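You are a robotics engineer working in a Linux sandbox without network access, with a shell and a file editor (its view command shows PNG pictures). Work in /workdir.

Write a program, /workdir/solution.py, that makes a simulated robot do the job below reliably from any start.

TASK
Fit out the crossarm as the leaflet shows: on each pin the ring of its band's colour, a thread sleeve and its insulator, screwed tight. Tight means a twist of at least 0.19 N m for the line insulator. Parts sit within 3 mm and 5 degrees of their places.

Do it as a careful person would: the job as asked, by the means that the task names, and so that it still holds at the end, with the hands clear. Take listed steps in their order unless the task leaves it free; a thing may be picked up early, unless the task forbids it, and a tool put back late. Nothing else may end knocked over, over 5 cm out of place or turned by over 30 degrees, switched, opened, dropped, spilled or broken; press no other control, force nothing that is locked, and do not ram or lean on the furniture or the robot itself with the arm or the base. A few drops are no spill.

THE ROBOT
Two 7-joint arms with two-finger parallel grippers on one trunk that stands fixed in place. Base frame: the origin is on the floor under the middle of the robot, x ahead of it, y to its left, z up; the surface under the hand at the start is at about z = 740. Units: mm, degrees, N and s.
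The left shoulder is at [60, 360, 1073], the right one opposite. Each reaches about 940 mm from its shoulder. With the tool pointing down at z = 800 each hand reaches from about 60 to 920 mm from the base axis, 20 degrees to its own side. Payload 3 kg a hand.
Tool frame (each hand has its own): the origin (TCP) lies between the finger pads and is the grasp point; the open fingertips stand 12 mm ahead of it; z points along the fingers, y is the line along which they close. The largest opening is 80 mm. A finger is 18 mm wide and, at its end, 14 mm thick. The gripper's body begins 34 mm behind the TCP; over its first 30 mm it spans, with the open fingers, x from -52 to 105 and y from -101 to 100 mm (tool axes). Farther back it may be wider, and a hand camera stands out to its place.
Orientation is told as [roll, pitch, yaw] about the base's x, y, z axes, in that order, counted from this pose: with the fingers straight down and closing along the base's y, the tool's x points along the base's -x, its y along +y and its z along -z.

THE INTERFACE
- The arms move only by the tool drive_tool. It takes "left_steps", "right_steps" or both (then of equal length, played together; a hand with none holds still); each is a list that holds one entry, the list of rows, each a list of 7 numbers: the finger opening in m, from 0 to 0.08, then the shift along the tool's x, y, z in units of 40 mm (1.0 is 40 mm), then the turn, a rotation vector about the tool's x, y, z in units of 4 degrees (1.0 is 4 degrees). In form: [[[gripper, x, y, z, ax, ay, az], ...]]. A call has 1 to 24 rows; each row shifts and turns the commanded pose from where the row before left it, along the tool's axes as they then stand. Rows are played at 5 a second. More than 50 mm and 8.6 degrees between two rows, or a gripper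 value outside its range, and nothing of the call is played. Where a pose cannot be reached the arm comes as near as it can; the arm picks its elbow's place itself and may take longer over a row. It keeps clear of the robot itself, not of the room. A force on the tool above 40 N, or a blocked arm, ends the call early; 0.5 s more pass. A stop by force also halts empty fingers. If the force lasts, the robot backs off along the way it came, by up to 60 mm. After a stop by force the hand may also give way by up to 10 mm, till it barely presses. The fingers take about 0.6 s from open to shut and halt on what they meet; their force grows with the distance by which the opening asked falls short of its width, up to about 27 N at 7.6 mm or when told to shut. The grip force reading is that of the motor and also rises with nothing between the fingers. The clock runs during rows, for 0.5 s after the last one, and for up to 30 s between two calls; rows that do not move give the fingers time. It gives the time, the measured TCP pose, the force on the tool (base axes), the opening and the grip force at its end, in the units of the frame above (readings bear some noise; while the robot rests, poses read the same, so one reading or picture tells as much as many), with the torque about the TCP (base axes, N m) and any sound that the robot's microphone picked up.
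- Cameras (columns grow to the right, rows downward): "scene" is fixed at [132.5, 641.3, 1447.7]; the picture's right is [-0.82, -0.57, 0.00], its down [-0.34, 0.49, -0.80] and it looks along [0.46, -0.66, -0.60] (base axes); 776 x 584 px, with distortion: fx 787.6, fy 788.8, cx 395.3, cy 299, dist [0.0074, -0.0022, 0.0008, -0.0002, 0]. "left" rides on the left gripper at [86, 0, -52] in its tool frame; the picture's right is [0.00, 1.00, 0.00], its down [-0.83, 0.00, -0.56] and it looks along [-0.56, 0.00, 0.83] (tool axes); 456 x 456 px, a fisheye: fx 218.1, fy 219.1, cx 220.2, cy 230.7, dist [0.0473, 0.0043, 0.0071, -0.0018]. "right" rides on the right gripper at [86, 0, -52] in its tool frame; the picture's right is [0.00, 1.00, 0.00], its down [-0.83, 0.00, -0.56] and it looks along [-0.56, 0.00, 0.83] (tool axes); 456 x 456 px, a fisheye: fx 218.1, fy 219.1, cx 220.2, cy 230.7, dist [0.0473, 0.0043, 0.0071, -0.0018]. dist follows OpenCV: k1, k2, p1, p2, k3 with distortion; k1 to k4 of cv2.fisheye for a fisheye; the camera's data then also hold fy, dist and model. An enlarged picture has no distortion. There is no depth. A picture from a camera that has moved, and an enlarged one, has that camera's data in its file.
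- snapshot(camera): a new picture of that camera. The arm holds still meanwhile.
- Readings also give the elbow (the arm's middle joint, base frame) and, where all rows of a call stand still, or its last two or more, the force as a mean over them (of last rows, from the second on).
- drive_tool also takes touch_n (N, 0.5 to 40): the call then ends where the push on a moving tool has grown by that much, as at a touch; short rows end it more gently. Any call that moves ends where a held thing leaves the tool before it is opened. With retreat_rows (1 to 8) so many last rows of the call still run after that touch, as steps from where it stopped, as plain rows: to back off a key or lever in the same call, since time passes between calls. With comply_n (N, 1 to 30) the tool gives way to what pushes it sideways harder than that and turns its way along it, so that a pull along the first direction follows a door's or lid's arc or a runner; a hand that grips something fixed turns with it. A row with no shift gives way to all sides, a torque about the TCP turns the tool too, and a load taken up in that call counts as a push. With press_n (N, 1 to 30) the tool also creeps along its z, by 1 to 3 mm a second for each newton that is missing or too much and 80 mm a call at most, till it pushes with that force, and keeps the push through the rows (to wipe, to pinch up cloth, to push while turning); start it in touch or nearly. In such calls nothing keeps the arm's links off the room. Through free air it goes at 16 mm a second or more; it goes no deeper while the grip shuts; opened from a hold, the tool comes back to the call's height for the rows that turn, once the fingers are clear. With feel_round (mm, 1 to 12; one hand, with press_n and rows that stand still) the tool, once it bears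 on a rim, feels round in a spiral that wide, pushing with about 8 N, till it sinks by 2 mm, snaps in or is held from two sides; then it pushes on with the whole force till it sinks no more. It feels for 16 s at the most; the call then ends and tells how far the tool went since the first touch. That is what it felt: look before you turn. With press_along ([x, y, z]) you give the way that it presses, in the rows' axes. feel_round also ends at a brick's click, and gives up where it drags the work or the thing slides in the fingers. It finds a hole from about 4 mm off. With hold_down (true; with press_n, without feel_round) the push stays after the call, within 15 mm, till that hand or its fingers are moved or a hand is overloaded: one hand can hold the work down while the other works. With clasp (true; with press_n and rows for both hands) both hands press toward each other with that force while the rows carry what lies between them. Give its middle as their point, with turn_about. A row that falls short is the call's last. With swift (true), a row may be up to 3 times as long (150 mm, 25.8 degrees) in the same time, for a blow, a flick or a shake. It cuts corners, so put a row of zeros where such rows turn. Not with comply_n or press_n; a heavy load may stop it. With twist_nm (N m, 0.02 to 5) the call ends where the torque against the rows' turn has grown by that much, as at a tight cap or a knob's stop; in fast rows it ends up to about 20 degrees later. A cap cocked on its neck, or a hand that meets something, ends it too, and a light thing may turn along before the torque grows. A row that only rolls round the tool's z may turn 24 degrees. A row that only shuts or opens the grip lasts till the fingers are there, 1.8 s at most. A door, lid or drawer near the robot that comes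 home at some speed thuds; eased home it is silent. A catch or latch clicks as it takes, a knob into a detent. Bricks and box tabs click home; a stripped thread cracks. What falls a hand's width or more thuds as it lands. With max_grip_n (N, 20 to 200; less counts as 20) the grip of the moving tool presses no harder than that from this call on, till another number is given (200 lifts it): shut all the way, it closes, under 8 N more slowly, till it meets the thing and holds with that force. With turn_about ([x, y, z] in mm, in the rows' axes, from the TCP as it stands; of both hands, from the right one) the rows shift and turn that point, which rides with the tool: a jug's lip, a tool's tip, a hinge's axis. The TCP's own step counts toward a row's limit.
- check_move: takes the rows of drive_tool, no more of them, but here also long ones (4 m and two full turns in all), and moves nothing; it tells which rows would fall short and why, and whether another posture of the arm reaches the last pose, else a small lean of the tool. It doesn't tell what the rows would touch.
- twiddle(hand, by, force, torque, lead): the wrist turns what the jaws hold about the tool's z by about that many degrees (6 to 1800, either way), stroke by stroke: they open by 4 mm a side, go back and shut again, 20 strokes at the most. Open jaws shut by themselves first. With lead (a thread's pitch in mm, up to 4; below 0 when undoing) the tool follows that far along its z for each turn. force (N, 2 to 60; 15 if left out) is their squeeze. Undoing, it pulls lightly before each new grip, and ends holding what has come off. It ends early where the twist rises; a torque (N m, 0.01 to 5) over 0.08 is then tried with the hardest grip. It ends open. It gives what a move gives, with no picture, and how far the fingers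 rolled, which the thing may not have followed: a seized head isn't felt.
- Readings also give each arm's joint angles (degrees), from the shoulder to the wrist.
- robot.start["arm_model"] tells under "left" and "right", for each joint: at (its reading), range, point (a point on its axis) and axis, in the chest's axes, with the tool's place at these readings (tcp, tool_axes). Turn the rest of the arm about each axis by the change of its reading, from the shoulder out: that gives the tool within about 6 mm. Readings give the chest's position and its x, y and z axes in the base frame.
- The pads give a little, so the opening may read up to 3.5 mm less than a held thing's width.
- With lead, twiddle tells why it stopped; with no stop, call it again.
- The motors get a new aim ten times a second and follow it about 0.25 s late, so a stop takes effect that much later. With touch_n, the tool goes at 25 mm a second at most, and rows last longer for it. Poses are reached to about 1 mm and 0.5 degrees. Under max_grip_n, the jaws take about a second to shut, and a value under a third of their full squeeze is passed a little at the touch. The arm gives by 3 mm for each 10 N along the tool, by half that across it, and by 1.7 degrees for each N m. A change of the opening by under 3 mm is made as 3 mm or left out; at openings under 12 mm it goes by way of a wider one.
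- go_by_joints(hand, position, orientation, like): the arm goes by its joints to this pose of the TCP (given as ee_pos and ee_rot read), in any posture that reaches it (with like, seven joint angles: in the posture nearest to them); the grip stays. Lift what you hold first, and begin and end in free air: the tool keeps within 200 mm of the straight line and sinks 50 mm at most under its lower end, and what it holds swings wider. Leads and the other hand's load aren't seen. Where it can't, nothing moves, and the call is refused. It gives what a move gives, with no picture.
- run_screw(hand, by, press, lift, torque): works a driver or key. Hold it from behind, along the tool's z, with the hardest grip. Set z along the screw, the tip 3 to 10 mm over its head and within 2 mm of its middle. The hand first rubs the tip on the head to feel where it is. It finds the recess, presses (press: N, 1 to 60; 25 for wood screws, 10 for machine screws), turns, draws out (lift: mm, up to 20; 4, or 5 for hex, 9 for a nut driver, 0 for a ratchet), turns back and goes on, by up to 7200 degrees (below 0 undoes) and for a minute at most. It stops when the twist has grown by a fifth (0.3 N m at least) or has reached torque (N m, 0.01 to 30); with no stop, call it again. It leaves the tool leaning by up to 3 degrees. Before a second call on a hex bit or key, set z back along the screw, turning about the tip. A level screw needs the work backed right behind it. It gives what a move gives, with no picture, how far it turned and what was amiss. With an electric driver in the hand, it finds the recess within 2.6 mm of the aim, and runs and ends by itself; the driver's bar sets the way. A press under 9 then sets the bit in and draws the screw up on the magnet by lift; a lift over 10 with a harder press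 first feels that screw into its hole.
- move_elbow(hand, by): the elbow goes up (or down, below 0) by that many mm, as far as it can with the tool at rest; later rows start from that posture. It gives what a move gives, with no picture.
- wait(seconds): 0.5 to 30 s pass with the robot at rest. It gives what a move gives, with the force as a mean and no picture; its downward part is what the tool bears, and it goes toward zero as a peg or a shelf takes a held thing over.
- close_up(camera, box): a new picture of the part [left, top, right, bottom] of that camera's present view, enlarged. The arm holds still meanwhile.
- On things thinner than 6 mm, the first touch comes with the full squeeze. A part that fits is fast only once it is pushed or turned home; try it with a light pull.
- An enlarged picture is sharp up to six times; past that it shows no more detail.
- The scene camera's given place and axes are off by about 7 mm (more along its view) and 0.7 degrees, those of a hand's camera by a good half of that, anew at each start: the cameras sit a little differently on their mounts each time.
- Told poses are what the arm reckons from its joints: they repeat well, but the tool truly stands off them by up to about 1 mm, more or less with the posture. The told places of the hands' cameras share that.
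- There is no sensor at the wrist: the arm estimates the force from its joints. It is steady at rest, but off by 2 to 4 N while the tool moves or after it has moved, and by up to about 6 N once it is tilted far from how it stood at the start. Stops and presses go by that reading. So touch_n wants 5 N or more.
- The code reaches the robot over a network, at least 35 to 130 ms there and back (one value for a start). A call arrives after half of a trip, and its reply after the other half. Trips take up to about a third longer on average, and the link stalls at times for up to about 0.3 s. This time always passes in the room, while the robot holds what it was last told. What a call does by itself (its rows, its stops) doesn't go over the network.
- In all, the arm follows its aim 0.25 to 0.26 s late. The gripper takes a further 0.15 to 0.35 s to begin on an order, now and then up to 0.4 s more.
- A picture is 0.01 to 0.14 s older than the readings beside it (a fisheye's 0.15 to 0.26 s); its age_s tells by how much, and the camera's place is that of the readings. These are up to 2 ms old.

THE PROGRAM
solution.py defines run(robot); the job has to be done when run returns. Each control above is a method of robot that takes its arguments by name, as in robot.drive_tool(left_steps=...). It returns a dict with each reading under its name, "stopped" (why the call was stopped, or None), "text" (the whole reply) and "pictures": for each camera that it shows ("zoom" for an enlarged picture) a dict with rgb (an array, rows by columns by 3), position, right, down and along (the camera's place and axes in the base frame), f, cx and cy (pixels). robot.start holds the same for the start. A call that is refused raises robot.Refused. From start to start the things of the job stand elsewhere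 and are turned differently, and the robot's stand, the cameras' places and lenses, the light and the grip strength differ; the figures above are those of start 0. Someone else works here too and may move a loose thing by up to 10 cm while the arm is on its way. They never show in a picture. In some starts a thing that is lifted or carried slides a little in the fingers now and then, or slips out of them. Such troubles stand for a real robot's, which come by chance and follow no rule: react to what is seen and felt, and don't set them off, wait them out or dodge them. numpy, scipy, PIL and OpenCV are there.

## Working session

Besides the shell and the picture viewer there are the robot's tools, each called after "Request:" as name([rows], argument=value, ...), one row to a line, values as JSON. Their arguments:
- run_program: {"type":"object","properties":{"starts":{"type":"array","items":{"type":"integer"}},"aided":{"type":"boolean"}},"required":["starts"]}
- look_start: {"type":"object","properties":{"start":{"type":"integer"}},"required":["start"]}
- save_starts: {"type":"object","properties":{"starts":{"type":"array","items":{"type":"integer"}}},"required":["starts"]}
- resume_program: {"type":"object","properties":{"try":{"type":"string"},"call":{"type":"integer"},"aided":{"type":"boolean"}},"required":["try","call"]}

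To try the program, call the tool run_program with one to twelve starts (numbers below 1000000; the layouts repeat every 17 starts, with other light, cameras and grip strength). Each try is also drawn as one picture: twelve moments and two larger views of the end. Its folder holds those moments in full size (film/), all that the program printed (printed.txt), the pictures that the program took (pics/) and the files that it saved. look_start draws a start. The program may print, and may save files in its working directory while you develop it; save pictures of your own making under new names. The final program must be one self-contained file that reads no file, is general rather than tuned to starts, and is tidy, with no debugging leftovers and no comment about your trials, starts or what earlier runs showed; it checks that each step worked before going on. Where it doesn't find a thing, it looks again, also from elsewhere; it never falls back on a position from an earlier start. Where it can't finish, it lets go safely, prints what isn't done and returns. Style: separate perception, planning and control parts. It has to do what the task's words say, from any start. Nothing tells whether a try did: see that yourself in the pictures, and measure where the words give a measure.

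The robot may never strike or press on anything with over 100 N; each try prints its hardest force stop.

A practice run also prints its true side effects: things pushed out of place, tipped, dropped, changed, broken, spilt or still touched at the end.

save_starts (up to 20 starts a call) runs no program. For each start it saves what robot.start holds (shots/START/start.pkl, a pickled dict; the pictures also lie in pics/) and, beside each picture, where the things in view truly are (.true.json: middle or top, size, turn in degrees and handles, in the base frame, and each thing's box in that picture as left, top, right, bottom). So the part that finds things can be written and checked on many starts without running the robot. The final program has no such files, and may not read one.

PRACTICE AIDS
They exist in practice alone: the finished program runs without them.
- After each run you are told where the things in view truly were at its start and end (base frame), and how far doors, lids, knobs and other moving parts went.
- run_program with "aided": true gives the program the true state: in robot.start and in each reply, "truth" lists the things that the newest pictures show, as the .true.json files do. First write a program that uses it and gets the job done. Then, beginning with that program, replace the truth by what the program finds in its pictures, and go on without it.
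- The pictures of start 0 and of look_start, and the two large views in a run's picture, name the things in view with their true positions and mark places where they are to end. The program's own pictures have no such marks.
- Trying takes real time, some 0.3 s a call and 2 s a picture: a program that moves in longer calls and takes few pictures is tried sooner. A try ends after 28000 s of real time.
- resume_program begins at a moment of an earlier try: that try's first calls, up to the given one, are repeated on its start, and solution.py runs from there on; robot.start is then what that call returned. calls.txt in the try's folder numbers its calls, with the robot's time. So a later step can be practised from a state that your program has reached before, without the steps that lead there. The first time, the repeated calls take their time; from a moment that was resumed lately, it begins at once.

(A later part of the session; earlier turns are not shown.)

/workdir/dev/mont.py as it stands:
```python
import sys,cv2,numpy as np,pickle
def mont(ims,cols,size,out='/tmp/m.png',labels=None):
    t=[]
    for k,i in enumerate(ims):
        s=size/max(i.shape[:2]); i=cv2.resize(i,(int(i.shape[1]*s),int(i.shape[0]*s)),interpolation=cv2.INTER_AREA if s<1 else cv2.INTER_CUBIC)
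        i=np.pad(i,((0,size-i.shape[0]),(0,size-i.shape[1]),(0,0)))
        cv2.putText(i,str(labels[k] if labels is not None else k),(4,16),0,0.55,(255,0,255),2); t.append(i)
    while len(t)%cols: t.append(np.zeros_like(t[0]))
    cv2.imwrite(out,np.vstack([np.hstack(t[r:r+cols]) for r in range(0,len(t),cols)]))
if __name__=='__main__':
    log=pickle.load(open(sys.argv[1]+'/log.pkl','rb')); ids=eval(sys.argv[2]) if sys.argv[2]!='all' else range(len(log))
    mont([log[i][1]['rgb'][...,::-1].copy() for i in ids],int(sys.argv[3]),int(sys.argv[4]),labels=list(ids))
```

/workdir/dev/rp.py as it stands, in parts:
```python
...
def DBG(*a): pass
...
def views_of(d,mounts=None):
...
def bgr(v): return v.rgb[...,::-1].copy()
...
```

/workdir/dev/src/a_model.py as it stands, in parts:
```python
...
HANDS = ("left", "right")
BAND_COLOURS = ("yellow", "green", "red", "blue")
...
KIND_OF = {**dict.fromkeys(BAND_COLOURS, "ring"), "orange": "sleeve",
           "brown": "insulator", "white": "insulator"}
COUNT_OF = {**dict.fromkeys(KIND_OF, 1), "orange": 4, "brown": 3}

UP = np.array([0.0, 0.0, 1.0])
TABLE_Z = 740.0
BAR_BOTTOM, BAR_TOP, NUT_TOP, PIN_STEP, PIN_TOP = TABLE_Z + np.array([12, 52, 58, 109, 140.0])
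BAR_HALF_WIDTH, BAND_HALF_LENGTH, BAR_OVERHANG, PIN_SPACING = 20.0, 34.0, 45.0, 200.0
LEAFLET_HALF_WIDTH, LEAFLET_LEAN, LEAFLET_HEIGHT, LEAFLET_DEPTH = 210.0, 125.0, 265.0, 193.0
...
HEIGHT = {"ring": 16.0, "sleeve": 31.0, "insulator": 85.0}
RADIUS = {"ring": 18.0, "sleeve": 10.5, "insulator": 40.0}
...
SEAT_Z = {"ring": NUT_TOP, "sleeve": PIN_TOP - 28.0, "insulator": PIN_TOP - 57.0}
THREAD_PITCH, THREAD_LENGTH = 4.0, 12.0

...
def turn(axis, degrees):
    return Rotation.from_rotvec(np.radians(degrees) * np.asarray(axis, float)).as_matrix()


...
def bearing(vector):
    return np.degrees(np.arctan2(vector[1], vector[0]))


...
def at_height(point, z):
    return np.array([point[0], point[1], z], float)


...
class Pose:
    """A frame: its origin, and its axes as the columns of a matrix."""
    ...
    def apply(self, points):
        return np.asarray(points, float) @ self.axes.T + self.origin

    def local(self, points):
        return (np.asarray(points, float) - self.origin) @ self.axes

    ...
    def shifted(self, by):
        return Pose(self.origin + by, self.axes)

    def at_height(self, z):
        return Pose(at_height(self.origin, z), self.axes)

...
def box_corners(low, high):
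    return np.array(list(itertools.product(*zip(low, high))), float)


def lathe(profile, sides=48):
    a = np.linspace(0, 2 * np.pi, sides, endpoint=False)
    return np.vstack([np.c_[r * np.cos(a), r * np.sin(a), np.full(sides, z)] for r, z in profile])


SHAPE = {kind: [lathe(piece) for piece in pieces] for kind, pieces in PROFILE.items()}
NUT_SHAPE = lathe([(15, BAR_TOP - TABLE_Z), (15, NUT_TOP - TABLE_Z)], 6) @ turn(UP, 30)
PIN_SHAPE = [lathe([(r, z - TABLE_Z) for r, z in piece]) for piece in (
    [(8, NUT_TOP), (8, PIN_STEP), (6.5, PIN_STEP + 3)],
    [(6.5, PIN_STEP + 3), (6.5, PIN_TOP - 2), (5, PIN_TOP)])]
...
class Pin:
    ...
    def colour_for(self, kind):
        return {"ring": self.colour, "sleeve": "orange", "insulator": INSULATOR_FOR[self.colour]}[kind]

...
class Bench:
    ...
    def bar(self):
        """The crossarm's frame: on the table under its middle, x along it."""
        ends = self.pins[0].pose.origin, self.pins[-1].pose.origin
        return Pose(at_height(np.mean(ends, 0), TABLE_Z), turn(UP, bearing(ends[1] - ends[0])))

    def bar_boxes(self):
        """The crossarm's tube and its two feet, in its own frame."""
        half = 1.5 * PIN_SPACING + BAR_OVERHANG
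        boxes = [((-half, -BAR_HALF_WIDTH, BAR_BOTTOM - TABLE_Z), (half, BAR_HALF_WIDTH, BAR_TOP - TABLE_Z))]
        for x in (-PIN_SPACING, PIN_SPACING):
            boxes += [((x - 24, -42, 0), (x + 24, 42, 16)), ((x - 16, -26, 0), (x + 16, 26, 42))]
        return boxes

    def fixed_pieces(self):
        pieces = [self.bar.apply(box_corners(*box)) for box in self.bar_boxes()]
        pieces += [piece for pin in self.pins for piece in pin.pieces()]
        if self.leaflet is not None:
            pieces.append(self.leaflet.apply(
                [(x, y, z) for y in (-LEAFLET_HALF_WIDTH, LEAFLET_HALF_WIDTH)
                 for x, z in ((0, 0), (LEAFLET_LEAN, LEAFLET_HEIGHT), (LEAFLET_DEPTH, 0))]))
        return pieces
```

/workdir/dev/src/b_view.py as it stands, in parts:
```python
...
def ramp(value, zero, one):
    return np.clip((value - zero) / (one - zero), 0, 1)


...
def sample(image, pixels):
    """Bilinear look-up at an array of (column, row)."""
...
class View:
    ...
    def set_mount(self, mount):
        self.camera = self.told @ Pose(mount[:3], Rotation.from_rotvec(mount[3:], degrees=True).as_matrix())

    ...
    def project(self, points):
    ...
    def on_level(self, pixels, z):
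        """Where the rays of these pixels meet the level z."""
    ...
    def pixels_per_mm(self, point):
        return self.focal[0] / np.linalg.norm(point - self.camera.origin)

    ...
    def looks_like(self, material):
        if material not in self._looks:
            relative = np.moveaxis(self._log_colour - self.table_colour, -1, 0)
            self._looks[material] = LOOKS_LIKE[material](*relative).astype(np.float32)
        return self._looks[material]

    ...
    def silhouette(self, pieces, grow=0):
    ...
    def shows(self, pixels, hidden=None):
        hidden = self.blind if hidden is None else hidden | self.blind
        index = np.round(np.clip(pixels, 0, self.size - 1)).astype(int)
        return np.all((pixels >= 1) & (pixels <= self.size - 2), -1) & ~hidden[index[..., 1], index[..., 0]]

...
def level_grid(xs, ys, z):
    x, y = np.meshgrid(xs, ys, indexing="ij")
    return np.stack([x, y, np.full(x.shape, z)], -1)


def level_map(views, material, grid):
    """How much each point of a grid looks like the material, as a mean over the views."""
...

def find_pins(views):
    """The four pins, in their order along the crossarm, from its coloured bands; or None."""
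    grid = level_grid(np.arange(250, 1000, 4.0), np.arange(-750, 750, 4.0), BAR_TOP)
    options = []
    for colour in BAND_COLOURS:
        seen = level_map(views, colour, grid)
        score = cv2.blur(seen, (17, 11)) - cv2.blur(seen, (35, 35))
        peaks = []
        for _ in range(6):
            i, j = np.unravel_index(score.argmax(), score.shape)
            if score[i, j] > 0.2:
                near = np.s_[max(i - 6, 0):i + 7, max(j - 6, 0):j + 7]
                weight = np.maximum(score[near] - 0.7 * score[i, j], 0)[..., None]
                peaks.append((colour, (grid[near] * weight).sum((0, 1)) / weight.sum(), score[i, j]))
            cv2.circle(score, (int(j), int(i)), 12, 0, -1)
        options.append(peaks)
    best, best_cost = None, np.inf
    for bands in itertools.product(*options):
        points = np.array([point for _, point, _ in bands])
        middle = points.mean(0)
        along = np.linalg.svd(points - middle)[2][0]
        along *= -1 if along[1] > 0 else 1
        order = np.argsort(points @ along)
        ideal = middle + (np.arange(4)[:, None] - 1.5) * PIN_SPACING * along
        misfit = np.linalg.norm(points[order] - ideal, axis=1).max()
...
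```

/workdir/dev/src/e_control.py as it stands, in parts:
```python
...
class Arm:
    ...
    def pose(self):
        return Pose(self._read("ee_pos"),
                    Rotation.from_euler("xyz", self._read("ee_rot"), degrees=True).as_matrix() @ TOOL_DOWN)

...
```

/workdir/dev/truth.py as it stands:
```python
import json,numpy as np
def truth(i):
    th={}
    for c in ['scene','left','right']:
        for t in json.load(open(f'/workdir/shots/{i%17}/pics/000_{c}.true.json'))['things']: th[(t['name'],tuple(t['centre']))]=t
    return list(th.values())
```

View /tmp/m.png

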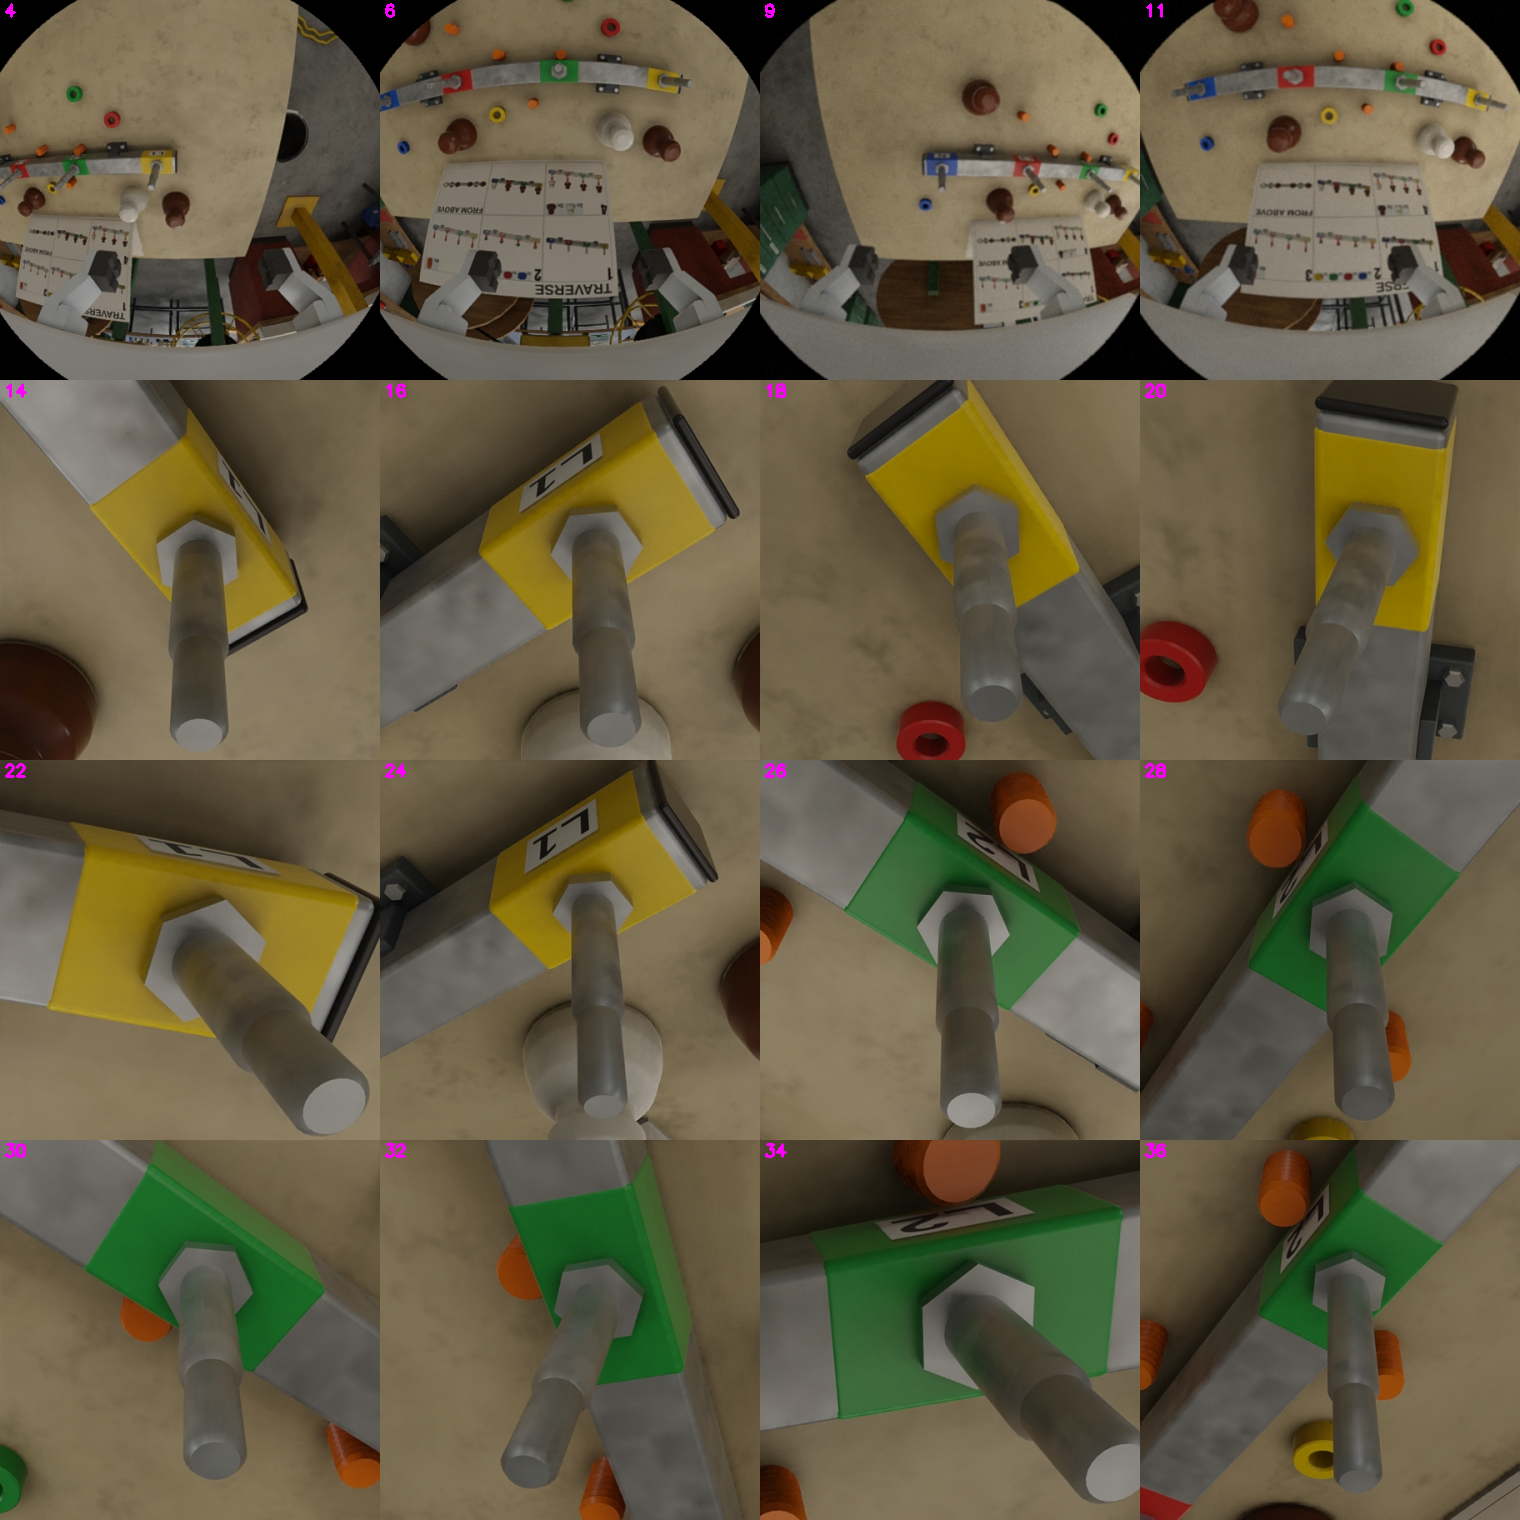

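```bash
cd /workdir/dev; cat > src/c_edges.py <<'E'
def outline(view, pose, shape, count=90):
    """Points on the silhouette of a shape, in its own frame, and their outward normals in the picture."""
    pieces = [pose.apply(piece) for piece in shape]
    points, normals = [], []
    for piece, placed in zip(shape, pieces):
        pixels = view.project(placed)
        loop = cv2.convexHull(pixels.astype(np.float32), returnPoints=False)[:, 0]
        loop = np.append(loop, loop[0])
        sides = np.diff(pixels[loop], axis=0)
        lengths = np.maximum(np.linalg.norm(sides, axis=1), 1e-9)
        at = (np.arange(count) + 0.5) * lengths.sum() / count
        k = np.minimum(np.searchsorted(np.cumsum(lengths), at), len(lengths) - 1)
        short = ((np.cumsum(lengths)[k] - at) / lengths[k])[:, None]
        points.append(piece[loop[k]] * short + piece[loop[k + 1]] * (1 - short))
        normals.append(sides[k, ::-1] * [1, -1] / lengths[k, None])
    points, normals = np.vstack(points), np.vstack(normals)
    if len(shape) == 1:
        return points, normals
    outer = view.shows(view.project(pose.apply(points)) + 2 * normals, view.silhouette(pieces))
    return points[outer], normals[outer]


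@dataclass(eq=False)
class Edges:
    """Points on a thing's outline, in its own frame, and where one view shows them."""
    view: View
    points: np.ndarray
    normals: np.ndarray
    found: np.ndarray
    scale: float
    sought: int

    def misses(self, pose):
        """By how many mm the thing's outline would miss these edges in that pose."""
        return ((self.view.project(pose.apply(self.points)) - self.found) * self.normals).sum(1) / self.scale


def best_shift(view, pixels, normals, material, reach, depth, hidden=None):
    """The shift within reach at which the material lies inside an outline and ends at it."""
    steps = np.linspace(-reach, reach, 2 * int(reach / depth * 1.5) + 3)
    shifts = np.stack(np.meshgrid(steps, steps), -1).reshape(-1, 1, 2)
    inner, outer = pixels + shifts - depth * normals, pixels + shifts + depth * normals
    contrast = sample(view.looks_like(material), inner) - sample(view.looks_like(material), outer)
    visible = view.shows(inner, hidden) & view.shows(outer, hidden)
    return shifts[(contrast * visible).sum(1).argmax(), 0]


def trace(view, pose, points, normals, reach, material=None, hidden=None, search=0.0):
    """Seek the edges within reach mm of an outline, after shifting it by up to search mm as a whole."""
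    pixels, scale = view.project(pose.apply(points)), view.pixels_per_mm(pose.apply(points).mean(0))
    if search:
        pixels = pixels + best_shift(view, pixels, normals, material, search * scale, max(2 * scale, 1.5), hidden)
    gap, reach = max(0.5 * scale, 2.0), max(reach * scale, 2.0)
    visible = view.shows(pixels + gap * normals, hidden) & view.shows(pixels - gap * normals, hidden)
    pixels, points, normals = pixels[visible], points[visible], normals[visible]
    offsets = np.arange(-reach, reach + 0.25, 0.5)
    lines, across = pixels[:, None] + offsets[:, None] * normals[:, None], normals[:, None]
    strength = np.linalg.norm(sample(view.smooth, lines + across) - sample(view.smooth, lines - across), axis=-1)
    if material:
        looks = view.looks_like(material)
        strength *= ramp(sample(looks, lines - gap * across) - sample(looks, lines + gap * across), 0.05, 0.4)
    peak, top = strength.argmax(1), strength.max(1, keepdims=True, initial=1e-6)
    weight = np.maximum(strength - 0.6 * top, 0) * (np.abs(np.arange(len(offsets)) - peak[:, None]) <= 4)
    offset = (weight @ offsets) / np.maximum(weight.sum(1), 1e-9)
    good = (top[:, 0] > 5) & (peak > 0) & (peak < len(offsets) - 1)
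    return Edges(view, points[good], normals[good], (pixels + offset[:, None] * normals)[good], scale, len(points))


def fit(misses, spread, start, slack):
    """Robust least squares. spread is how far each unknown is expected to lie from zero."""
    def residuals(unknowns):
        miss = misses(unknowns)
        return np.r_[miss / np.sqrt(slack ** 2 + np.abs(miss) * slack + 0.25 * miss ** 2), unknowns / spread]
    return least_squares(residuals, start, x_scale=spread, max_nfev=30).x


def band_outline(view, pin_pose):
    """The ends of a pin's band, and the side of it that is turned away from the camera."""
    top, far = BAR_TOP - TABLE_Z, -np.sign(pin_pose.local(view.camera.origin)[1])
    ends = [((end * BAND_HALF_LENGTH, y, top), (end, 0, 0)) for end in (-1, 1) for y in np.linspace(-15, 15, 16)]
    side = [((x, far * (BAR_HALF_WIDTH - 0.6), top - 0.6), (0, far, 0)) for x in np.linspace(-31, 31, 32)]
    points, outward = np.array(ends + side).transpose(1, 0, 2)
    pixels = view.project(pin_pose.apply(points))
    along = view.project(pin_pose.apply(points + np.cross(outward, UP))) - pixels
    normals = along[:, ::-1] * [1, -1] / np.linalg.norm(along, axis=1, keepdims=True)
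    outer = view.project(pin_pose.apply(points + outward)) - pixels
    return points, normals * np.sign((normals * outer).sum(1, keepdims=True))


def trace_pin(view, pin, pose, reach, search):
    """The edges of a bare pin's band and, once its place is nearly known, of its nut and shank."""
    steel = [pose.apply(piece) for piece in [NUT_SHAPE, *PIN_SHAPE]]
    scale = view.pixels_per_mm(at_height(pose.origin, BAR_TOP))
    hidden = None if search else view.silhouette(steel, grow=int(reach * scale))
    edges = [trace(view, pose, *band_outline(view, pose), reach, pin.colour, hidden, search)]
    if not search:
        edges.append(trace(view, pose, *outline(view, pose, [NUT_SHAPE, *PIN_SHAPE], 60), reach))
    return edges


def calibrate(looks, mount):
    """Fit a hand camera's mount and the pins' places to close views, given as (view, pin).

    Returns the mount, each pin's pose as this hand reckons it, and the share of the edges that agree.
    """
    pins = list(dict.fromkeys(pin for _, pin in looks))

    def placed(unknowns):
        for view, _ in looks:
            view.set_mount(unknowns[:6])
        return {pin: pin.pose @ Pose(at_height(shift, 0), turn(UP, unknowns[6]))
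                for pin, shift in zip(pins, unknowns[7:].reshape(-1, 2))}

    def misses(unknowns):
        poses = placed(unknowns)
        return np.concatenate([edges.misses(poses[pin]) for pin, edges in traced])

    spread = np.r_[[1.5] * 3, [0.15] * 3, 1.0, [10.0] * 2 * len(pins)]
    unknowns = np.r_[mount, np.zeros(1 + 2 * len(pins))]
    for reach, search, slack in ((3, 22, 1.0), (3, 5, 0.6), (2, 0, 0.4), (1.2, 0, 0.3)):
        poses = placed(unknowns)
        traced = [(pin, edges) for view, pin in looks for edges in trace_pin(view, pin, poses[pin], reach, search)]
        unknowns = fit(misses, spread, unknowns, slack)
    agree = (np.abs(misses(unknowns)) < 0.6).sum() / max(sum(edges.sought for _, edges in traced), 1)
    DBG("calibrate", unknowns, agree)
    return unknowns[:6], placed(unknowns), agree


E
cat > t6.py <<'E'
from rp import *
d='/workdir/runs/012_start'+sys.argv[1]
V=views_of(d); ks=list(V); pins=find_pins([V[k] for k in ks[:4]])
ims=[]
for h in HANDS:
    looks=[(V[k],min(pins,key=lambda p:np.linalg.norm((p.pose.origin-V[k].tool.origin)[:2]))) for k in ks[4:] if V[k].hand==h]
    t=time.time(); m,poses,ag=calibrate(looks,np.zeros(6)); print(h,m,round(ag,2),round(time.time()-t,1),[p.origin[:2] for p in poses.values()],bearing(list(poses.values())[0].axes[:,0]))
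    for v,p in looks[:6]:
        im=bgr(v)
        for e in trace_pin(v,p,poses[p],1.2,0):
            for q in v.project(poses[p].apply(e.points)): cv2.circle(im,tuple(np.int32(q*8+.5)),8,(255,0,255),-1,shift=3)
            for q in e.found: cv2.circle(im,tuple(np.int32(q*8+.5)),6,(255,255,0),-1,shift=3)
        ims.append(im)
print(ims[0].shape)
mont(ims[:6],3,512)
E
python3 t6.py 0
```

```text
left [-4.08 -1.04  7.44 -0.31  0.07  0.23] 0.8 1.0 [array([570.36, 269.56]), array([570.26,  69.83]), array([ 570.24, -130.29])] -89.9673565200863
right [-1.31  0.73 -0.16  0.44  0.77 -0.24] 0.74 1.0 [array([570.21,  70.68]), array([ 570.54, -129.31]), array([ 569.79, -329.28])] -90.04195183294688
(456, 456, 3)
```

View /tmp/m.png

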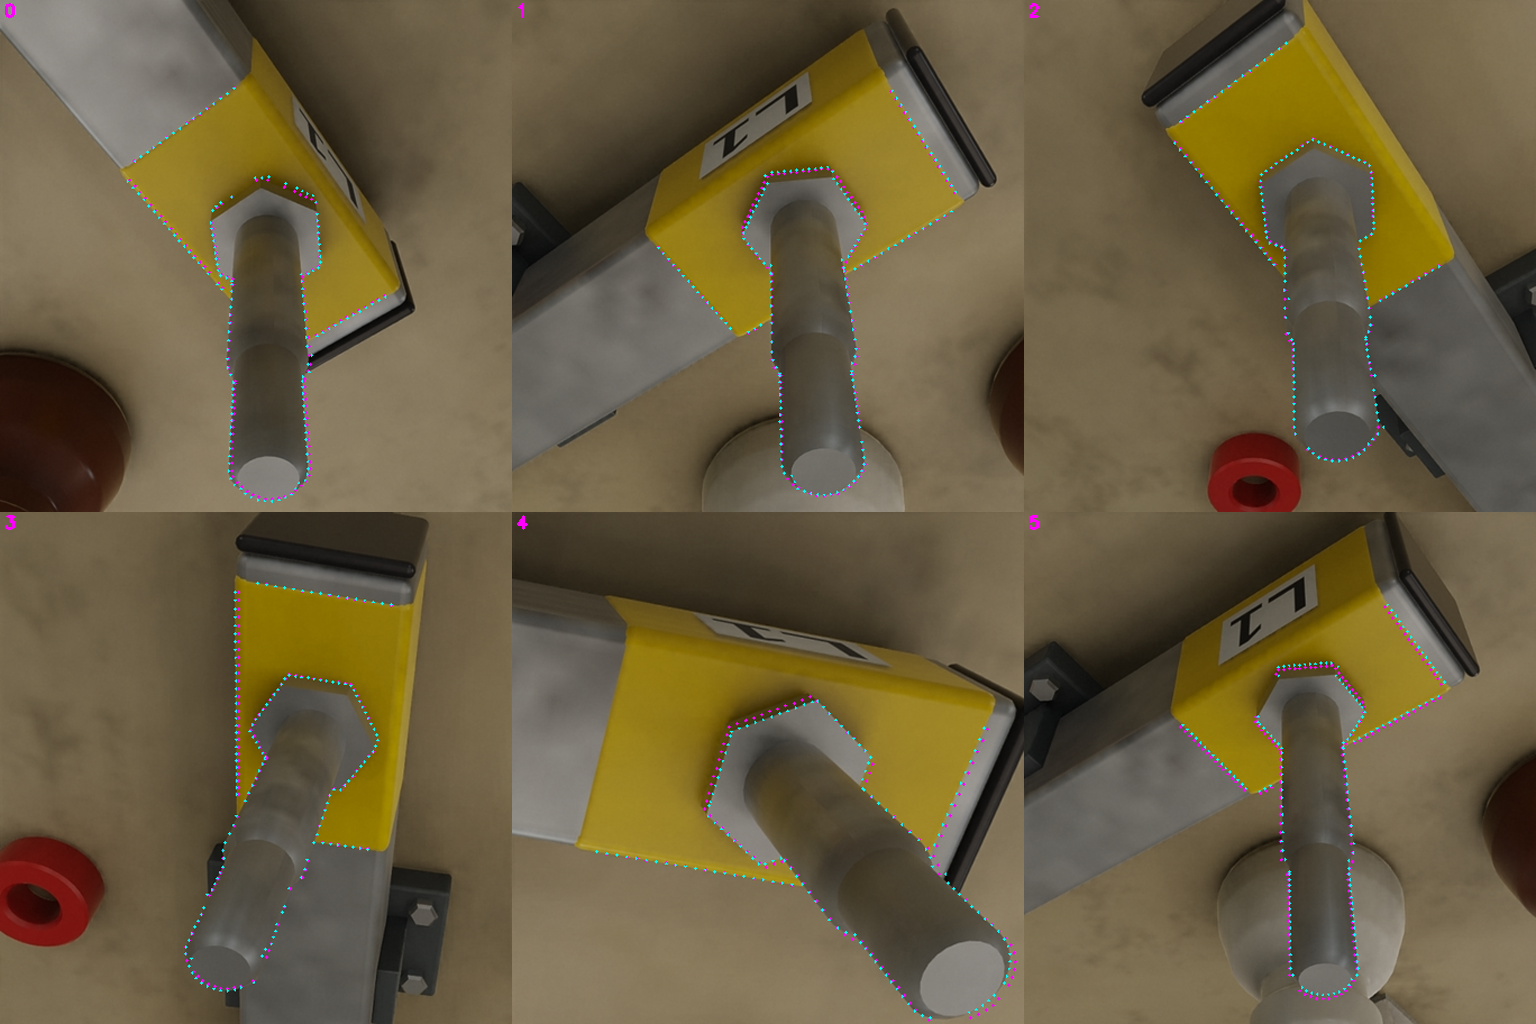

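```bash
cd /workdir/dev; cat > t7.py <<'E'
from rp import *
import rp
# joint dims refinement: move the sample points by dimension parameters
sets=[]
for s in (0,7,13):
    V=views_of('/workdir/runs/012_start%d'%s); ks=list(V); pins=find_pins([V[k] for k in ks[:4]])
    for h in HANDS:
        looks=[(V[k],min(pins,key=lambda p:np.linalg.norm((p.pose.origin-V[k].tool.origin)[:2]))) for k in ks[4:] if V[k].hand==h]
        m,poses,ag=calibrate(looks,np.zeros(6)); print(s,h,m,round(ag,2),[p.origin[:2] for p in poses.values()])
        sets.append((looks,m,poses,[(p,k,e) for v,p in looks for k,e in enumerate(trace_pin(v,p,poses[p],2,0))]))
names='bandL bandW bartop nutR nutTop shankR tipR pinTop'.split()
def morph(k,P,q):
    P=P.copy(); r=np.hypot(P[:,0],P[:,1]); z=P[:,2].copy()
    if k==0:
        end=np.abs(P[:,0])>33; P[end,0]+=np.sign(P[end,0])*q[0]; P[~end,1]+=np.sign(P[~end,1])*q[1]; P[:,2]+=q[2]
    else:
        nut=(r>9)
        dr=np.where(nut,q[3]*r/15,np.where(r>7.2,q[5],q[6])); P[:,:2]*=(1+dr/r)[:,None]
        P[:,2]+=np.where(nut,np.interp(z,[52,58],[q[2],q[4]]),np.where(z>130,q[7],0))
    return P
def res(x):
    q=x[:8]; o=8; out=[]
    for looks,m,poses,tr in sets:
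        for v,p in looks: v.set_mount(m+x[o:o+6])
        o+=6; ps={}
        for p in poses: ps[p]=poses[p].shifted([*x[o:o+2],0]); o+=2
        for p,k,e in tr: out.append(replace(e,points=morph(k,e.points,q)).misses(ps[p]))
    return np.r_[np.concatenate(out),x[:8]*0.5]
n=8+sum(6+2*len(s[2]) for s in sets)
r=least_squares(res,np.zeros(n),loss='cauchy',f_scale=0.3,max_nfev=12)
print(dict(zip(names,r.x[:8].round(2)))); print(np.median(np.abs(res(np.zeros(n)))),np.median(np.abs(r.fun)))
o=8
for s in sets: print(r.x[o:o+6]); o+=6+2*len(s[2])
E
python3 t7.py
```

```text
0 left [-4.08 -1.04  7.44 -0.31  0.07  0.23] 0.8 [array([570.36, 269.56]), array([570.26,  69.83]), array([ 570.24, -130.29])]
0 right [-1.31  0.73 -0.16  0.44  0.77 -0.24] 0.74 [array([570.21,  70.68]), array([ 570.54, -129.31]), array([ 569.79, -329.28])]
7 left [-3.12 -0.9  -0.14  0.31  0.06 -0.22] 0.83 [array([620.19, 270.53]), array([620.25,  70.62]), array([ 620.32, -129.53])]
7 right [ 0.7   1.84 -1.53  0.2   0.23 -0.01] 0.81 [array([619.47,  70.59]), array([ 619.57, -129.36]), array([ 620.09, -329.78])]
13 left [3.36 7.38 5.51 0.34 0.19 0.48] 0.78 [array([619.13, 419.55]), array([619.19, 219.55]), array([619.36,  19.63])]
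13 right [-1.94  2.79 -2.99  0.1  -0.25  0.28] 0.84 [array([620.09,  20.04]), array([ 620.12, -179.85])]
{'bandL': np.float64(0.09), 'bandW': np.float64(0.14), 'bartop': np.float64(1.12), 'nutR': np.float64(-0.47), 'nutTop': np.float64(2.36), 'shankR': np.float64(-0.03), 'tipR': np.float64(-0.01), 'pinTop': np.float64(0.83)}
0.22845913130974627 0.23131041109365583
[-0.11 -0.01 -0.93 -0.19  0.02  0.01]
[ 0.1   0.02 -0.8  -0.17 -0.04  0.04]
[ 0.06  0.12 -0.81 -0.15 -0.02  0.01]
[ 0.01  0.26 -1.02 -0.1   0.01  0.  ]
[ 0.02  0.29 -0.95 -0.1  -0.01  0.02]
[-0.05  0.1  -0.99 -0.15  0.02  0.  ]
```

```bash
cd /workdir/dev; sed -i 's/^NUT_SHAPE = .*/NUT_SHAPE = lathe([(14.5, BAR_TOP - TABLE_Z), (14.5, NUT_TOP + 1.2 - TABLE_Z)], 6) @ turn(UP, 30)/' src/a_model.py; cat > t8.py <<'E'
from rp import *
for s in (0,7,13):
    V=views_of('/workdir/runs/012_start%d'%s); ks=list(V); pins=find_pins([V[k] for k in ks[:4]])
    for h in HANDS:
        looks=[(V[k],min(pins,key=lambda p:np.linalg.norm((p.pose.origin-V[k].tool.origin)[:2]))) for k in ks[4:] if V[k].hand==h]
        by={}
        for l in looks: by.setdefault(l[1],[]).append(l)
        m0=None
        for name,sel in (('all',lambda i:range(6)),('3each',lambda i:(0,1,2)),('3+1',lambda i:(0,1,2) if i==0 else (1,)),('2each',lambda i:(0,2)),('2alt',lambda i:((0,2),(1,3),(2,4),(0,1))[i])):
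            L=[b[j] for i,b in enumerate(by.values()) for j in sel(i) if j<len(b)]
            m,poses,ag=calibrate(L,np.zeros(6)); m0=m if m0 is None else m0
            print(s,h,name,len(L),m-m0,round(ag,2),np.array([p.origin[:2]-np.round(p.origin[:2],-1) for p in poses.values()]).ravel())
E
python3 t8.py
```

```text
0 left all 18 [0. 0. 0. 0. 0. 0.] 0.79 [ 0.41 -0.39  0.22 -0.17  0.29 -0.28]
0 left 3each 9 [ 0.07  0.49  0.36  0.18 -0.01 -0.08] 0.82 [ 0.43 -0.43  0.24 -0.15 -0.05 -0.34]
0 left 3+1 5 [ 0.3   0.44  0.36  0.17 -0.04 -0.12] 0.89 [ 0.51 -0.37  0.35 -0.1  -0.05 -0.22]
0 left 2each 6 [-0.45  0.68  0.61  0.22  0.11 -0.01] 0.81 [ 0.58 -0.39 -0.09 -0.02  0.37 -0.3 ]
0 left 2alt 6 [ 0.51  0.13 -0.03  0.   -0.15  0.09] 0.88 [ 0.6  -0.39  0.54 -0.31  0.21 -0.59]
0 right all 18 [0. 0. 0. 0. 0. 0.] 0.76 [ 0.2   0.71  0.55  0.68 -0.23  0.73]
0 right 3each 9 [ 0.86  0.16 -0.17  0.06 -0.33  0.51] 0.84 [ 0.35  0.68  0.57  0.63 -0.35  0.98]
0 right 3+1 5 [ 0.87 -0.15 -0.12  0.04 -0.27  0.53] 0.83 [ 0.21  0.81 -0.06  0.25 -0.6   1.17]
0 right 2each 6 [ 0.99  0.08 -0.06  0.04 -0.36  0.51] 0.84 [ 0.17  0.79  0.73  0.57 -0.25  0.73]
0 right 2alt 6 [ 1.34 -0.38  0.49 -0.08 -0.51  0.51] 0.84 [ 0.13  0.77  0.07  0.29 -0.4   0.65]
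7 left all 16 [0. 0. 0. 0. 0. 0.] 0.81 [0.23 0.49 0.29 0.61 0.35 0.47]
7 left 3each 9 [ 0.35  0.5   0.53  0.15 -0.16  0.22] 0.79 [-0.29  0.32  0.03  0.44  0.22  0.32]
7 left 3+1 5 [ 1.    0.43  0.75  0.18 -0.14  0.19] 0.8 [0.65 0.52 0.64 0.68 0.8  0.59]
7 left 2each 6 [ 0.04  0.7   0.65  0.19 -0.1   0.25] 0.81 [-0.17  0.62  0.13  0.58  0.34  0.58]
7 left 2alt 5 [ 0.45 -0.03  0.39  0.02  0.06 -0.17] 0.9 [ 0.73  0.58  0.75  0.67  0.73 -0.3 ]
7 right all 18 [0. 0. 0. 0. 0. 0.] 0.79 [-0.55  0.63 -0.44  0.65  0.02  0.26]
7 right 3each 9 [-0.04  0.51  0.52  0.14 -0.01  0.16] 0.85 [-0.53  0.53 -0.51  0.72  0.23  0.21]
7 right 3+1 5 [ 0.29  0.3   0.43  0.06 -0.03  0.13] 0.88 [-0.57  0.66 -0.63  1.17 -0.32  0.27]
7 right 2each 6 [ 0.34  0.24  0.61  0.1  -0.1   0.08] 0.81 [-0.32  0.58 -0.37  0.54  0.37  0.71]
7 right 2alt 6 [ 0.73  0.33  1.25  0.15 -0.23  0.33] 0.87 [-0.28  0.56 -0.46  1.15  0.3   0.97]
13 left all 18 [0. 0. 0. 0. 0. 0.] 0.75 [-0.83 -0.42 -0.8  -0.43 -0.65 -0.36]
13 left 3each 9 [-0.54 -0.03 -0.23  0.04  0.21 -0.27] 0.81 [-0.86 -0.37 -0.71 -0.48 -0.54 -0.3 ]
13 left 3+1 5 [-0.41  0.19  0.15  0.04  0.19 -0.26] 0.81 [-0.89 -0.4  -0.75 -0.39 -0.16 -0.66]
13 left 2each 6 [-0.65 -0.02 -0.27  0.06  0.24 -0.25] 0.79 [-0.99 -0.83 -0.67 -0.6  -0.61 -0.31]
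13 left 2alt 6 [-0.21  0.31  0.63  0.13  0.11 -0.02] 0.89 [-0.93 -0.61 -0.96 -0.31 -0.7  -0.46]
13 right all 12 [0. 0. 0. 0. 0. 0.] 0.85 [0.08 0.06 0.14 0.21]
13 right 3each 6 [-0.49  0.22  0.14  0.09  0.15 -0.27] 0.87 [0.14 0.04 0.35 0.31]
13 right 3+1 4 [-0.42  0.02  0.11  0.08  0.15 -0.23] 0.87 [ 0.05  0.07 -0.06 -0.06]
13 right 2each 4 [-0.47  0.19 -0.03  0.11  0.13 -0.29] 0.88 [0.01 0.13 0.21 0.59]
13 right 2alt 4 [-0.09 -0.32 -0.42 -0.01  0.01 -0.13] 0.89 [ 0.02  0.14  0.04 -0.02]
```

```bash
cd /workdir/dev; python3 - <<'E'
import re
s=open('src/a_model.py').read()
s=s.replace('''@dataclass(eq=False)
class Part:''','''def resting(kind, place, tilt=0.0, direction=0.0):
    """A part's pose on the table: its middle over the place, its top tilted toward the direction."""
    axes = turn(UP, direction) @ turn([0, 1, 0], tilt)
    lowest = min((piece @ axes[2]).min() for piece in SHAPE[kind])
    return Pose(at_height(place - axes[:, 2] * HEIGHT[kind] / 2, TABLE_Z - lowest), axes)


@dataclass(eq=False)
class Part:''')
s=s.replace('''THREAD_PITCH, THREAD_LENGTH''','''RESTING_TILTS = {"ring": (0, 90), "sleeve": (0, 90, 180), "insulator": (0, 104, 180)}
THREAD_PITCH, THREAD_LENGTH''')
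old=s[s.index("    def fixed_pieces(self):"):]
new='''    def fixed_pieces(self, but=None):
        pieces = [self.bar.apply(box_corners(*box)) for box in self.bar_boxes()]
        pieces += [piece for pin in self.pins if pin is not but for piece in pin.pieces()]
        if self.leaflet is not None:
            levels = np.linspace(0, 1, 23)
            for pair in zip(levels, levels[1:]):
                pieces.append(self.leaflet.apply(
                    [(x, y, share * LEAFLET_HEIGHT) for y in (-LEAFLET_HALF_WIDTH, LEAFLET_HALF_WIDTH) for share in pair
                     for x in (share * LEAFLET_LEAN, LEAFLET_DEPTH + share * (LEAFLET_LEAN - LEAFLET_DEPTH))]))
        return pieces

    def pieces(self, *but):
        """The convex pieces of all things but these pins and parts."""
        pin = next((thing for thing in but if thing in self.pins), None)
        return self.fixed_pieces(pin) + [piece for part in self.parts if part not in but for piece in part.pieces()]

    def still_loose(self, colour):
        """How many parts of a colour are not fitted yet."""
        return sum(pin.colour_for(KIND_OF[colour]) == colour and KIND_OF[colour] not in pin.fitted for pin in self.pins)


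'''
s=s.replace(old,new)
s=s.replace('''COUNT_OF = {**dict.fromkeys(KIND_OF, 1), "orange": 4, "brown": 3}
''','''STEPS = ("ring", "sleeve", "insulator")
''')
open('src/a_model.py','w').write(s)

s=open('src/b_view.py').read()
old=s[s.index("def find_pins(views):"):s.index("    best, best_cost = None, np.inf")]
new='''def peaks(score, grid, count, least, apart):
    """The highest spots of a score over a grid, as (point, score), at least so many cells apart."""
    score, found = score.copy(), []
    while len(found) < count and score.max() > least:
        i, j = np.unravel_index(score.argmax(), score.shape)
        near = np.s_[max(i - apart // 2, 0):i + apart // 2 + 1, max(j - apart // 2, 0):j + apart // 2 + 1]
        weight = np.maximum(score[near] - 0.7 * score[i, j], 0)[..., None]
        found.append(((grid[near] * weight).sum((0, 1)) / weight.sum(), score[i, j]))
        cv2.circle(score, (int(j), int(i)), apart, 0, -1)
    return found


def find_pins(views):
    """The four pins, in their order along the crossarm, from its coloured bands; or None."""
    grid = level_grid(np.arange(250, 1000, 4.0), np.arange(-750, 750, 4.0), BAR_TOP)
    options = []
    for colour in BAND_COLOURS:
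        seen = level_map(views, colour, grid)
        score = cv2.blur(seen, (17, 11)) - cv2.blur(seen, (35, 35))
        options.append([(colour, *peak) for peak in peaks(score, grid, 6, 0.2, 12)])
'''
s=s.replace(old,new)
open('src/b_view.py','w').write(s)
E
cat > src/c_parts.py <<'E'
def contrast(view, part, hidden):
    """How well a part's colour ends at its outline, and which share of that outline is visible."""
    points, normals = outline(view, part.pose, SHAPE[part.kind], 40)
    pixels, depth = view.project(part.pose.apply(points)), max(2.5 * view.pixels_per_mm(part.middle), 1.5)
    inner, outer = pixels - depth * normals, pixels + depth * normals
    visible = view.shows(inner, hidden) & view.shows(outer, hidden)
    if not visible.any():
        return 0.0, 0.0
    looks = view.looks_like(part.colour)
    return (sample(looks, inner) - sample(looks, outer))[visible].mean(), visible.sum() / max(len(visible), 40)


def spot_part(view, colour, place, hidden):
    """The standing part near a place that fits a wide view best."""
    kind = KIND_OF[colour]
    part = Part(colour, resting(kind, place))
    points, normals = outline(view, part.pose, SHAPE[kind], 40)
    scale = view.pixels_per_mm(part.middle)
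    shift = best_shift(view, view.project(part.pose.apply(points)), normals, colour,
                       (0.5 * RADIUS[kind] + 3) * scale, max(2.5 * scale, 1.5), hidden)
    part.pose = resting(kind, view.on_level(view.project(part.middle) + shift, part.middle[2]))
    sharp, visible = contrast(view, part, hidden)
    part.quality = sharp * min(visible / 0.8, 1) * np.interp(scale, (0.3, 0.6, 1.2), (0.5, 0.9, 1))
    return part


def note_parts(bench, view):
    """Bring the bench's list of loose parts up to date with a wide view."""
    hidden, cell = view.silhouette(bench.fixed_pieces(), grow=3), 3.0
    for kind in STEPS[::-1]:
        grid = level_grid(np.arange(200, 1000, cell), np.arange(-720, 720, cell), TABLE_Z + HEIGHT[kind] / 2)
        pixels, size = view.project(grid), 2 * int(0.8 * RADIUS[kind] / cell) + 1
        usable = view.shows(pixels, hidden) & (np.linalg.norm(grid - view.camera.origin, axis=-1) < 620)
        covered = []
        for colour in (colour for colour in KIND_OF if KIND_OF[colour] == kind):
            seen = sample(view.looks_like(colour), pixels) * usable
            score = cv2.blur(seen, (size, size)) - cv2.blur(seen, (4 * size + 1, 4 * size + 1))
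            found = [spot_part(view, colour, place, hidden) for place, _ in peaks(score, grid, 6, 0.25, size)]
            known = [part for part in bench.parts if part.colour == colour]
            for part in known:
                sharp, visible = contrast(view, part, hidden)
                if visible > 0.7 and view.pixels_per_mm(part.middle) > 0.5:
                    part.quality = min(part.quality, sharp + 0.1)
            kept = []
            for part in sorted(found + known, key=lambda part: -part.quality):
                if part.quality > 0.2 and all(np.linalg.norm(part.middle - other.middle) > 1.7 * RADIUS[kind]
                                              for other in kept):
                    kept.append(part)
            kept = kept[:bench.still_loose(colour)]
            bench.parts = [part for part in bench.parts if part not in known] + kept
            covered += [piece for part in kept for piece in part.pieces()]
        if kind == "insulator":
            hidden = hidden | view.silhouette(covered, grow=1)


def fit_part(looks, colour, placed, spread, search):
    """Fit a part to close views, given as (view, hidden). placed(unknowns) is its pose."""
    shape, unknowns = SHAPE[KIND_OF[colour]], np.zeros(len(spread))

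    def misses(unknowns):
        pose = placed(unknowns)
        return np.concatenate([edges.misses(pose) for edges in traced])

    for reach, shift, slack in ((3, search, 1.0), (3, 0, 0.6), (1.5, 0, 0.4)):
        pose = placed(unknowns)
        traced = [trace(view, pose, *outline(view, pose, shape), reach, colour, hidden, shift) for view, hidden in looks]
        unknowns = fit(misses, np.array(spread, float), unknowns, slack)
    tolerance = 0.5 + RADIUS[KIND_OF[colour]] / 60
    agree = (np.abs(misses(unknowns)) < tolerance).sum() / max(sum(edges.sought for edges in traced), 35 * len(looks))
    return Part(colour, placed(unknowns), agree)


def shows_bore(view, part):
    """Whether the top of a sleeve, as it is taken to lie, is seen to be its open end."""
    circles = [lathe([(radius, HEIGHT["sleeve"])], 16) for radius in (3.0, 8.6)]
    middle, rim = (np.median(sample(view.smooth, view.project(part.pose.apply(circle)))[:, 0]) for circle in circles)
    return middle < 0.75 * rim


def fit_resting(looks, part, tilts):
    """The pose on the table, among those with these tilts, that fits close views of a part best."""
    fits = []
    for tilt in tilts:
        for direction in range(0, 360, 30) if tilt % 180 else [0]:
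            fits.append(fit_part(looks, part.colour, lambda change: resting(
                part.kind, part.middle + at_height(change, 0), tilt, direction + change[2]),
                (15, 15, 20), search=0.5 * RADIUS[part.kind] + 6))
    return max(fits, key=lambda fitted: fitted.quality)


def fit_held(view, colour, expected):
    """A held part, which may have slid along the pads or swung about the line between them."""
    def placed(change, swing):
        axes = Rotation.from_rotvec([change[3], change[4] + swing, 0], degrees=True).as_matrix()
        return view.tool @ Pose(change[:3], axes) @ expected

    best = None
    for swing in (0, -12, 12, -25, 25):
        fitted = fit_part([(view, None)], colour, lambda change: placed(change, swing), (2, 0.3, 2, 0.3, 3), search=12)
        if best is None or fitted.quality > best.quality + 0.05:
            best = fitted
        if best.quality > 0.8:
            break
    return best


def fit_on_pin(view, colour, place):
    """A part on the pin at this place, at whatever height it has come to rest."""
    def placed(change, rise):
        return Pose(at_height(place, SEAT_Z[KIND_OF[colour]] + rise) + change[:3],
                    Rotation.from_rotvec([*change[3:], 0], degrees=True).as_matrix())

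    fits = []
    for rise in range(0, int(PIN_TOP - SEAT_Z[KIND_OF[colour]]) + 1, 10):
        fits.append(fit_part([(view, None)], colour, lambda change: placed(change, rise),
                             (0.25, 0.25, 10, 0.3, 0.3), search=5))
        if fits[-1].quality > 0.7:
            break
    return max(fits, key=lambda fitted: fitted.quality)


E
sed -n 1,30p t4.py; python3 -c "
from truth import truth
for t in truth(0): print(t)" | cut -c1-260 | head -4
```

```text
import glob,pickle,time,sys
from mont import mont
from truth import truth
for f in sorted(glob.glob('src/[ab]_*.py')): exec(open(f).read())
def rot(rpy): return Rotation.from_euler('xyz',rpy,degrees=True).as_matrix()@TOOL_DOWN
def load(d):
    return [View(p,Pose(np.array(r[c+'_ee_pos']),rot(r[c+'_ee_rot'])),r[c+'_grip_width']) for c,p,r in pickle.load(open(d+'/log.pkl','rb'))[1:]]
COL={'yellow':(0,255,255),'green':(0,255,0),'blue':(255,0,0),'red':(0,0,255),'orange':(0,140,255),'brown':(20,50,120),'white':(255,255,255),'table':(60,90,90)}
def classes(v):
    o=np.zeros_like(v.rgb)
    for k in list(COL)[::-1]: o[v.looks_like(k)>.5]=COL[k]
    return o
if __name__=='__main__':
  ims=[]
  for d in sorted(glob.glob('../runs/011_*')):
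    s=int(d.split('start')[1]); vs=load(d); t=time.time(); pins=find_pins(vs); b=Bench(pins); t1=time.time(); b.leaflet=find_leaflet(vs,b.bar)
    print(s,[p.colour for p in pins],b.bar.origin.round(),round(bearing(b.bar.axes[:,0]),1),b.leaflet.origin.round(),round(bearing(b.leaflet.axes[:,0]),1),[(t['centre'][0]-96,t['centre'][1],t['yaw']) for t in truth(s) if t['name']=='leaflet'],round(t1-t,1),round(time.time()-t1,1))
    if s in (0,5,12):
      for v in (vs[2],vs[5]):
        o=classes(v); h=v.silhouette(b.fixed_pieces())|v.blind
        r=v.rgb[...,::-1].copy(); cv2.drawContours(r,cv2.findContours(h.astype(np.uint8),cv2.RETR_LIST,1)[0],-1,(255,0,255),1)
        ims+=[r,o]
  mont(ims,4,456)
{'name': 'phase ring', 'centre': [652.0, -66.0, 748.0], 'size': [36.0, 36.0, 16.0], 'yaw': -134.0, 'tilt': 0, 'foot_top_z': [740.0, 756.0], 'box': [352, 230, 368, 246]}
{'name': 'thread sleeve', 'centre': [633.0, 15.0, 755.0], 'size': [21.0, 21.0, 31.0], 'yaw': 92.0, 'tilt': 0, 'foot_top_z': [740.0, 771.0], 'box': [383, 226, 396, 240]}
{'name': 'phase ring', 'centre': [404.0, 84.0, 748.0], 'size': [36.0, 36.0, 16.0], 'yaw': 161.0, 'tilt': 0, 'foot_top_z': [740.0, 756.0], 'box': [430, 133, 450, 156]}
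{'name': 'thread sleeve', 'centre': [528.0, -49.0, 755.0], 'size': [21.0, 21.0, 31.0], 'yaw': 104.0, 'tilt': 0, 'foot_top_z': [740.0, 771.0], 'box': [378, 184, 394, 200]}
```

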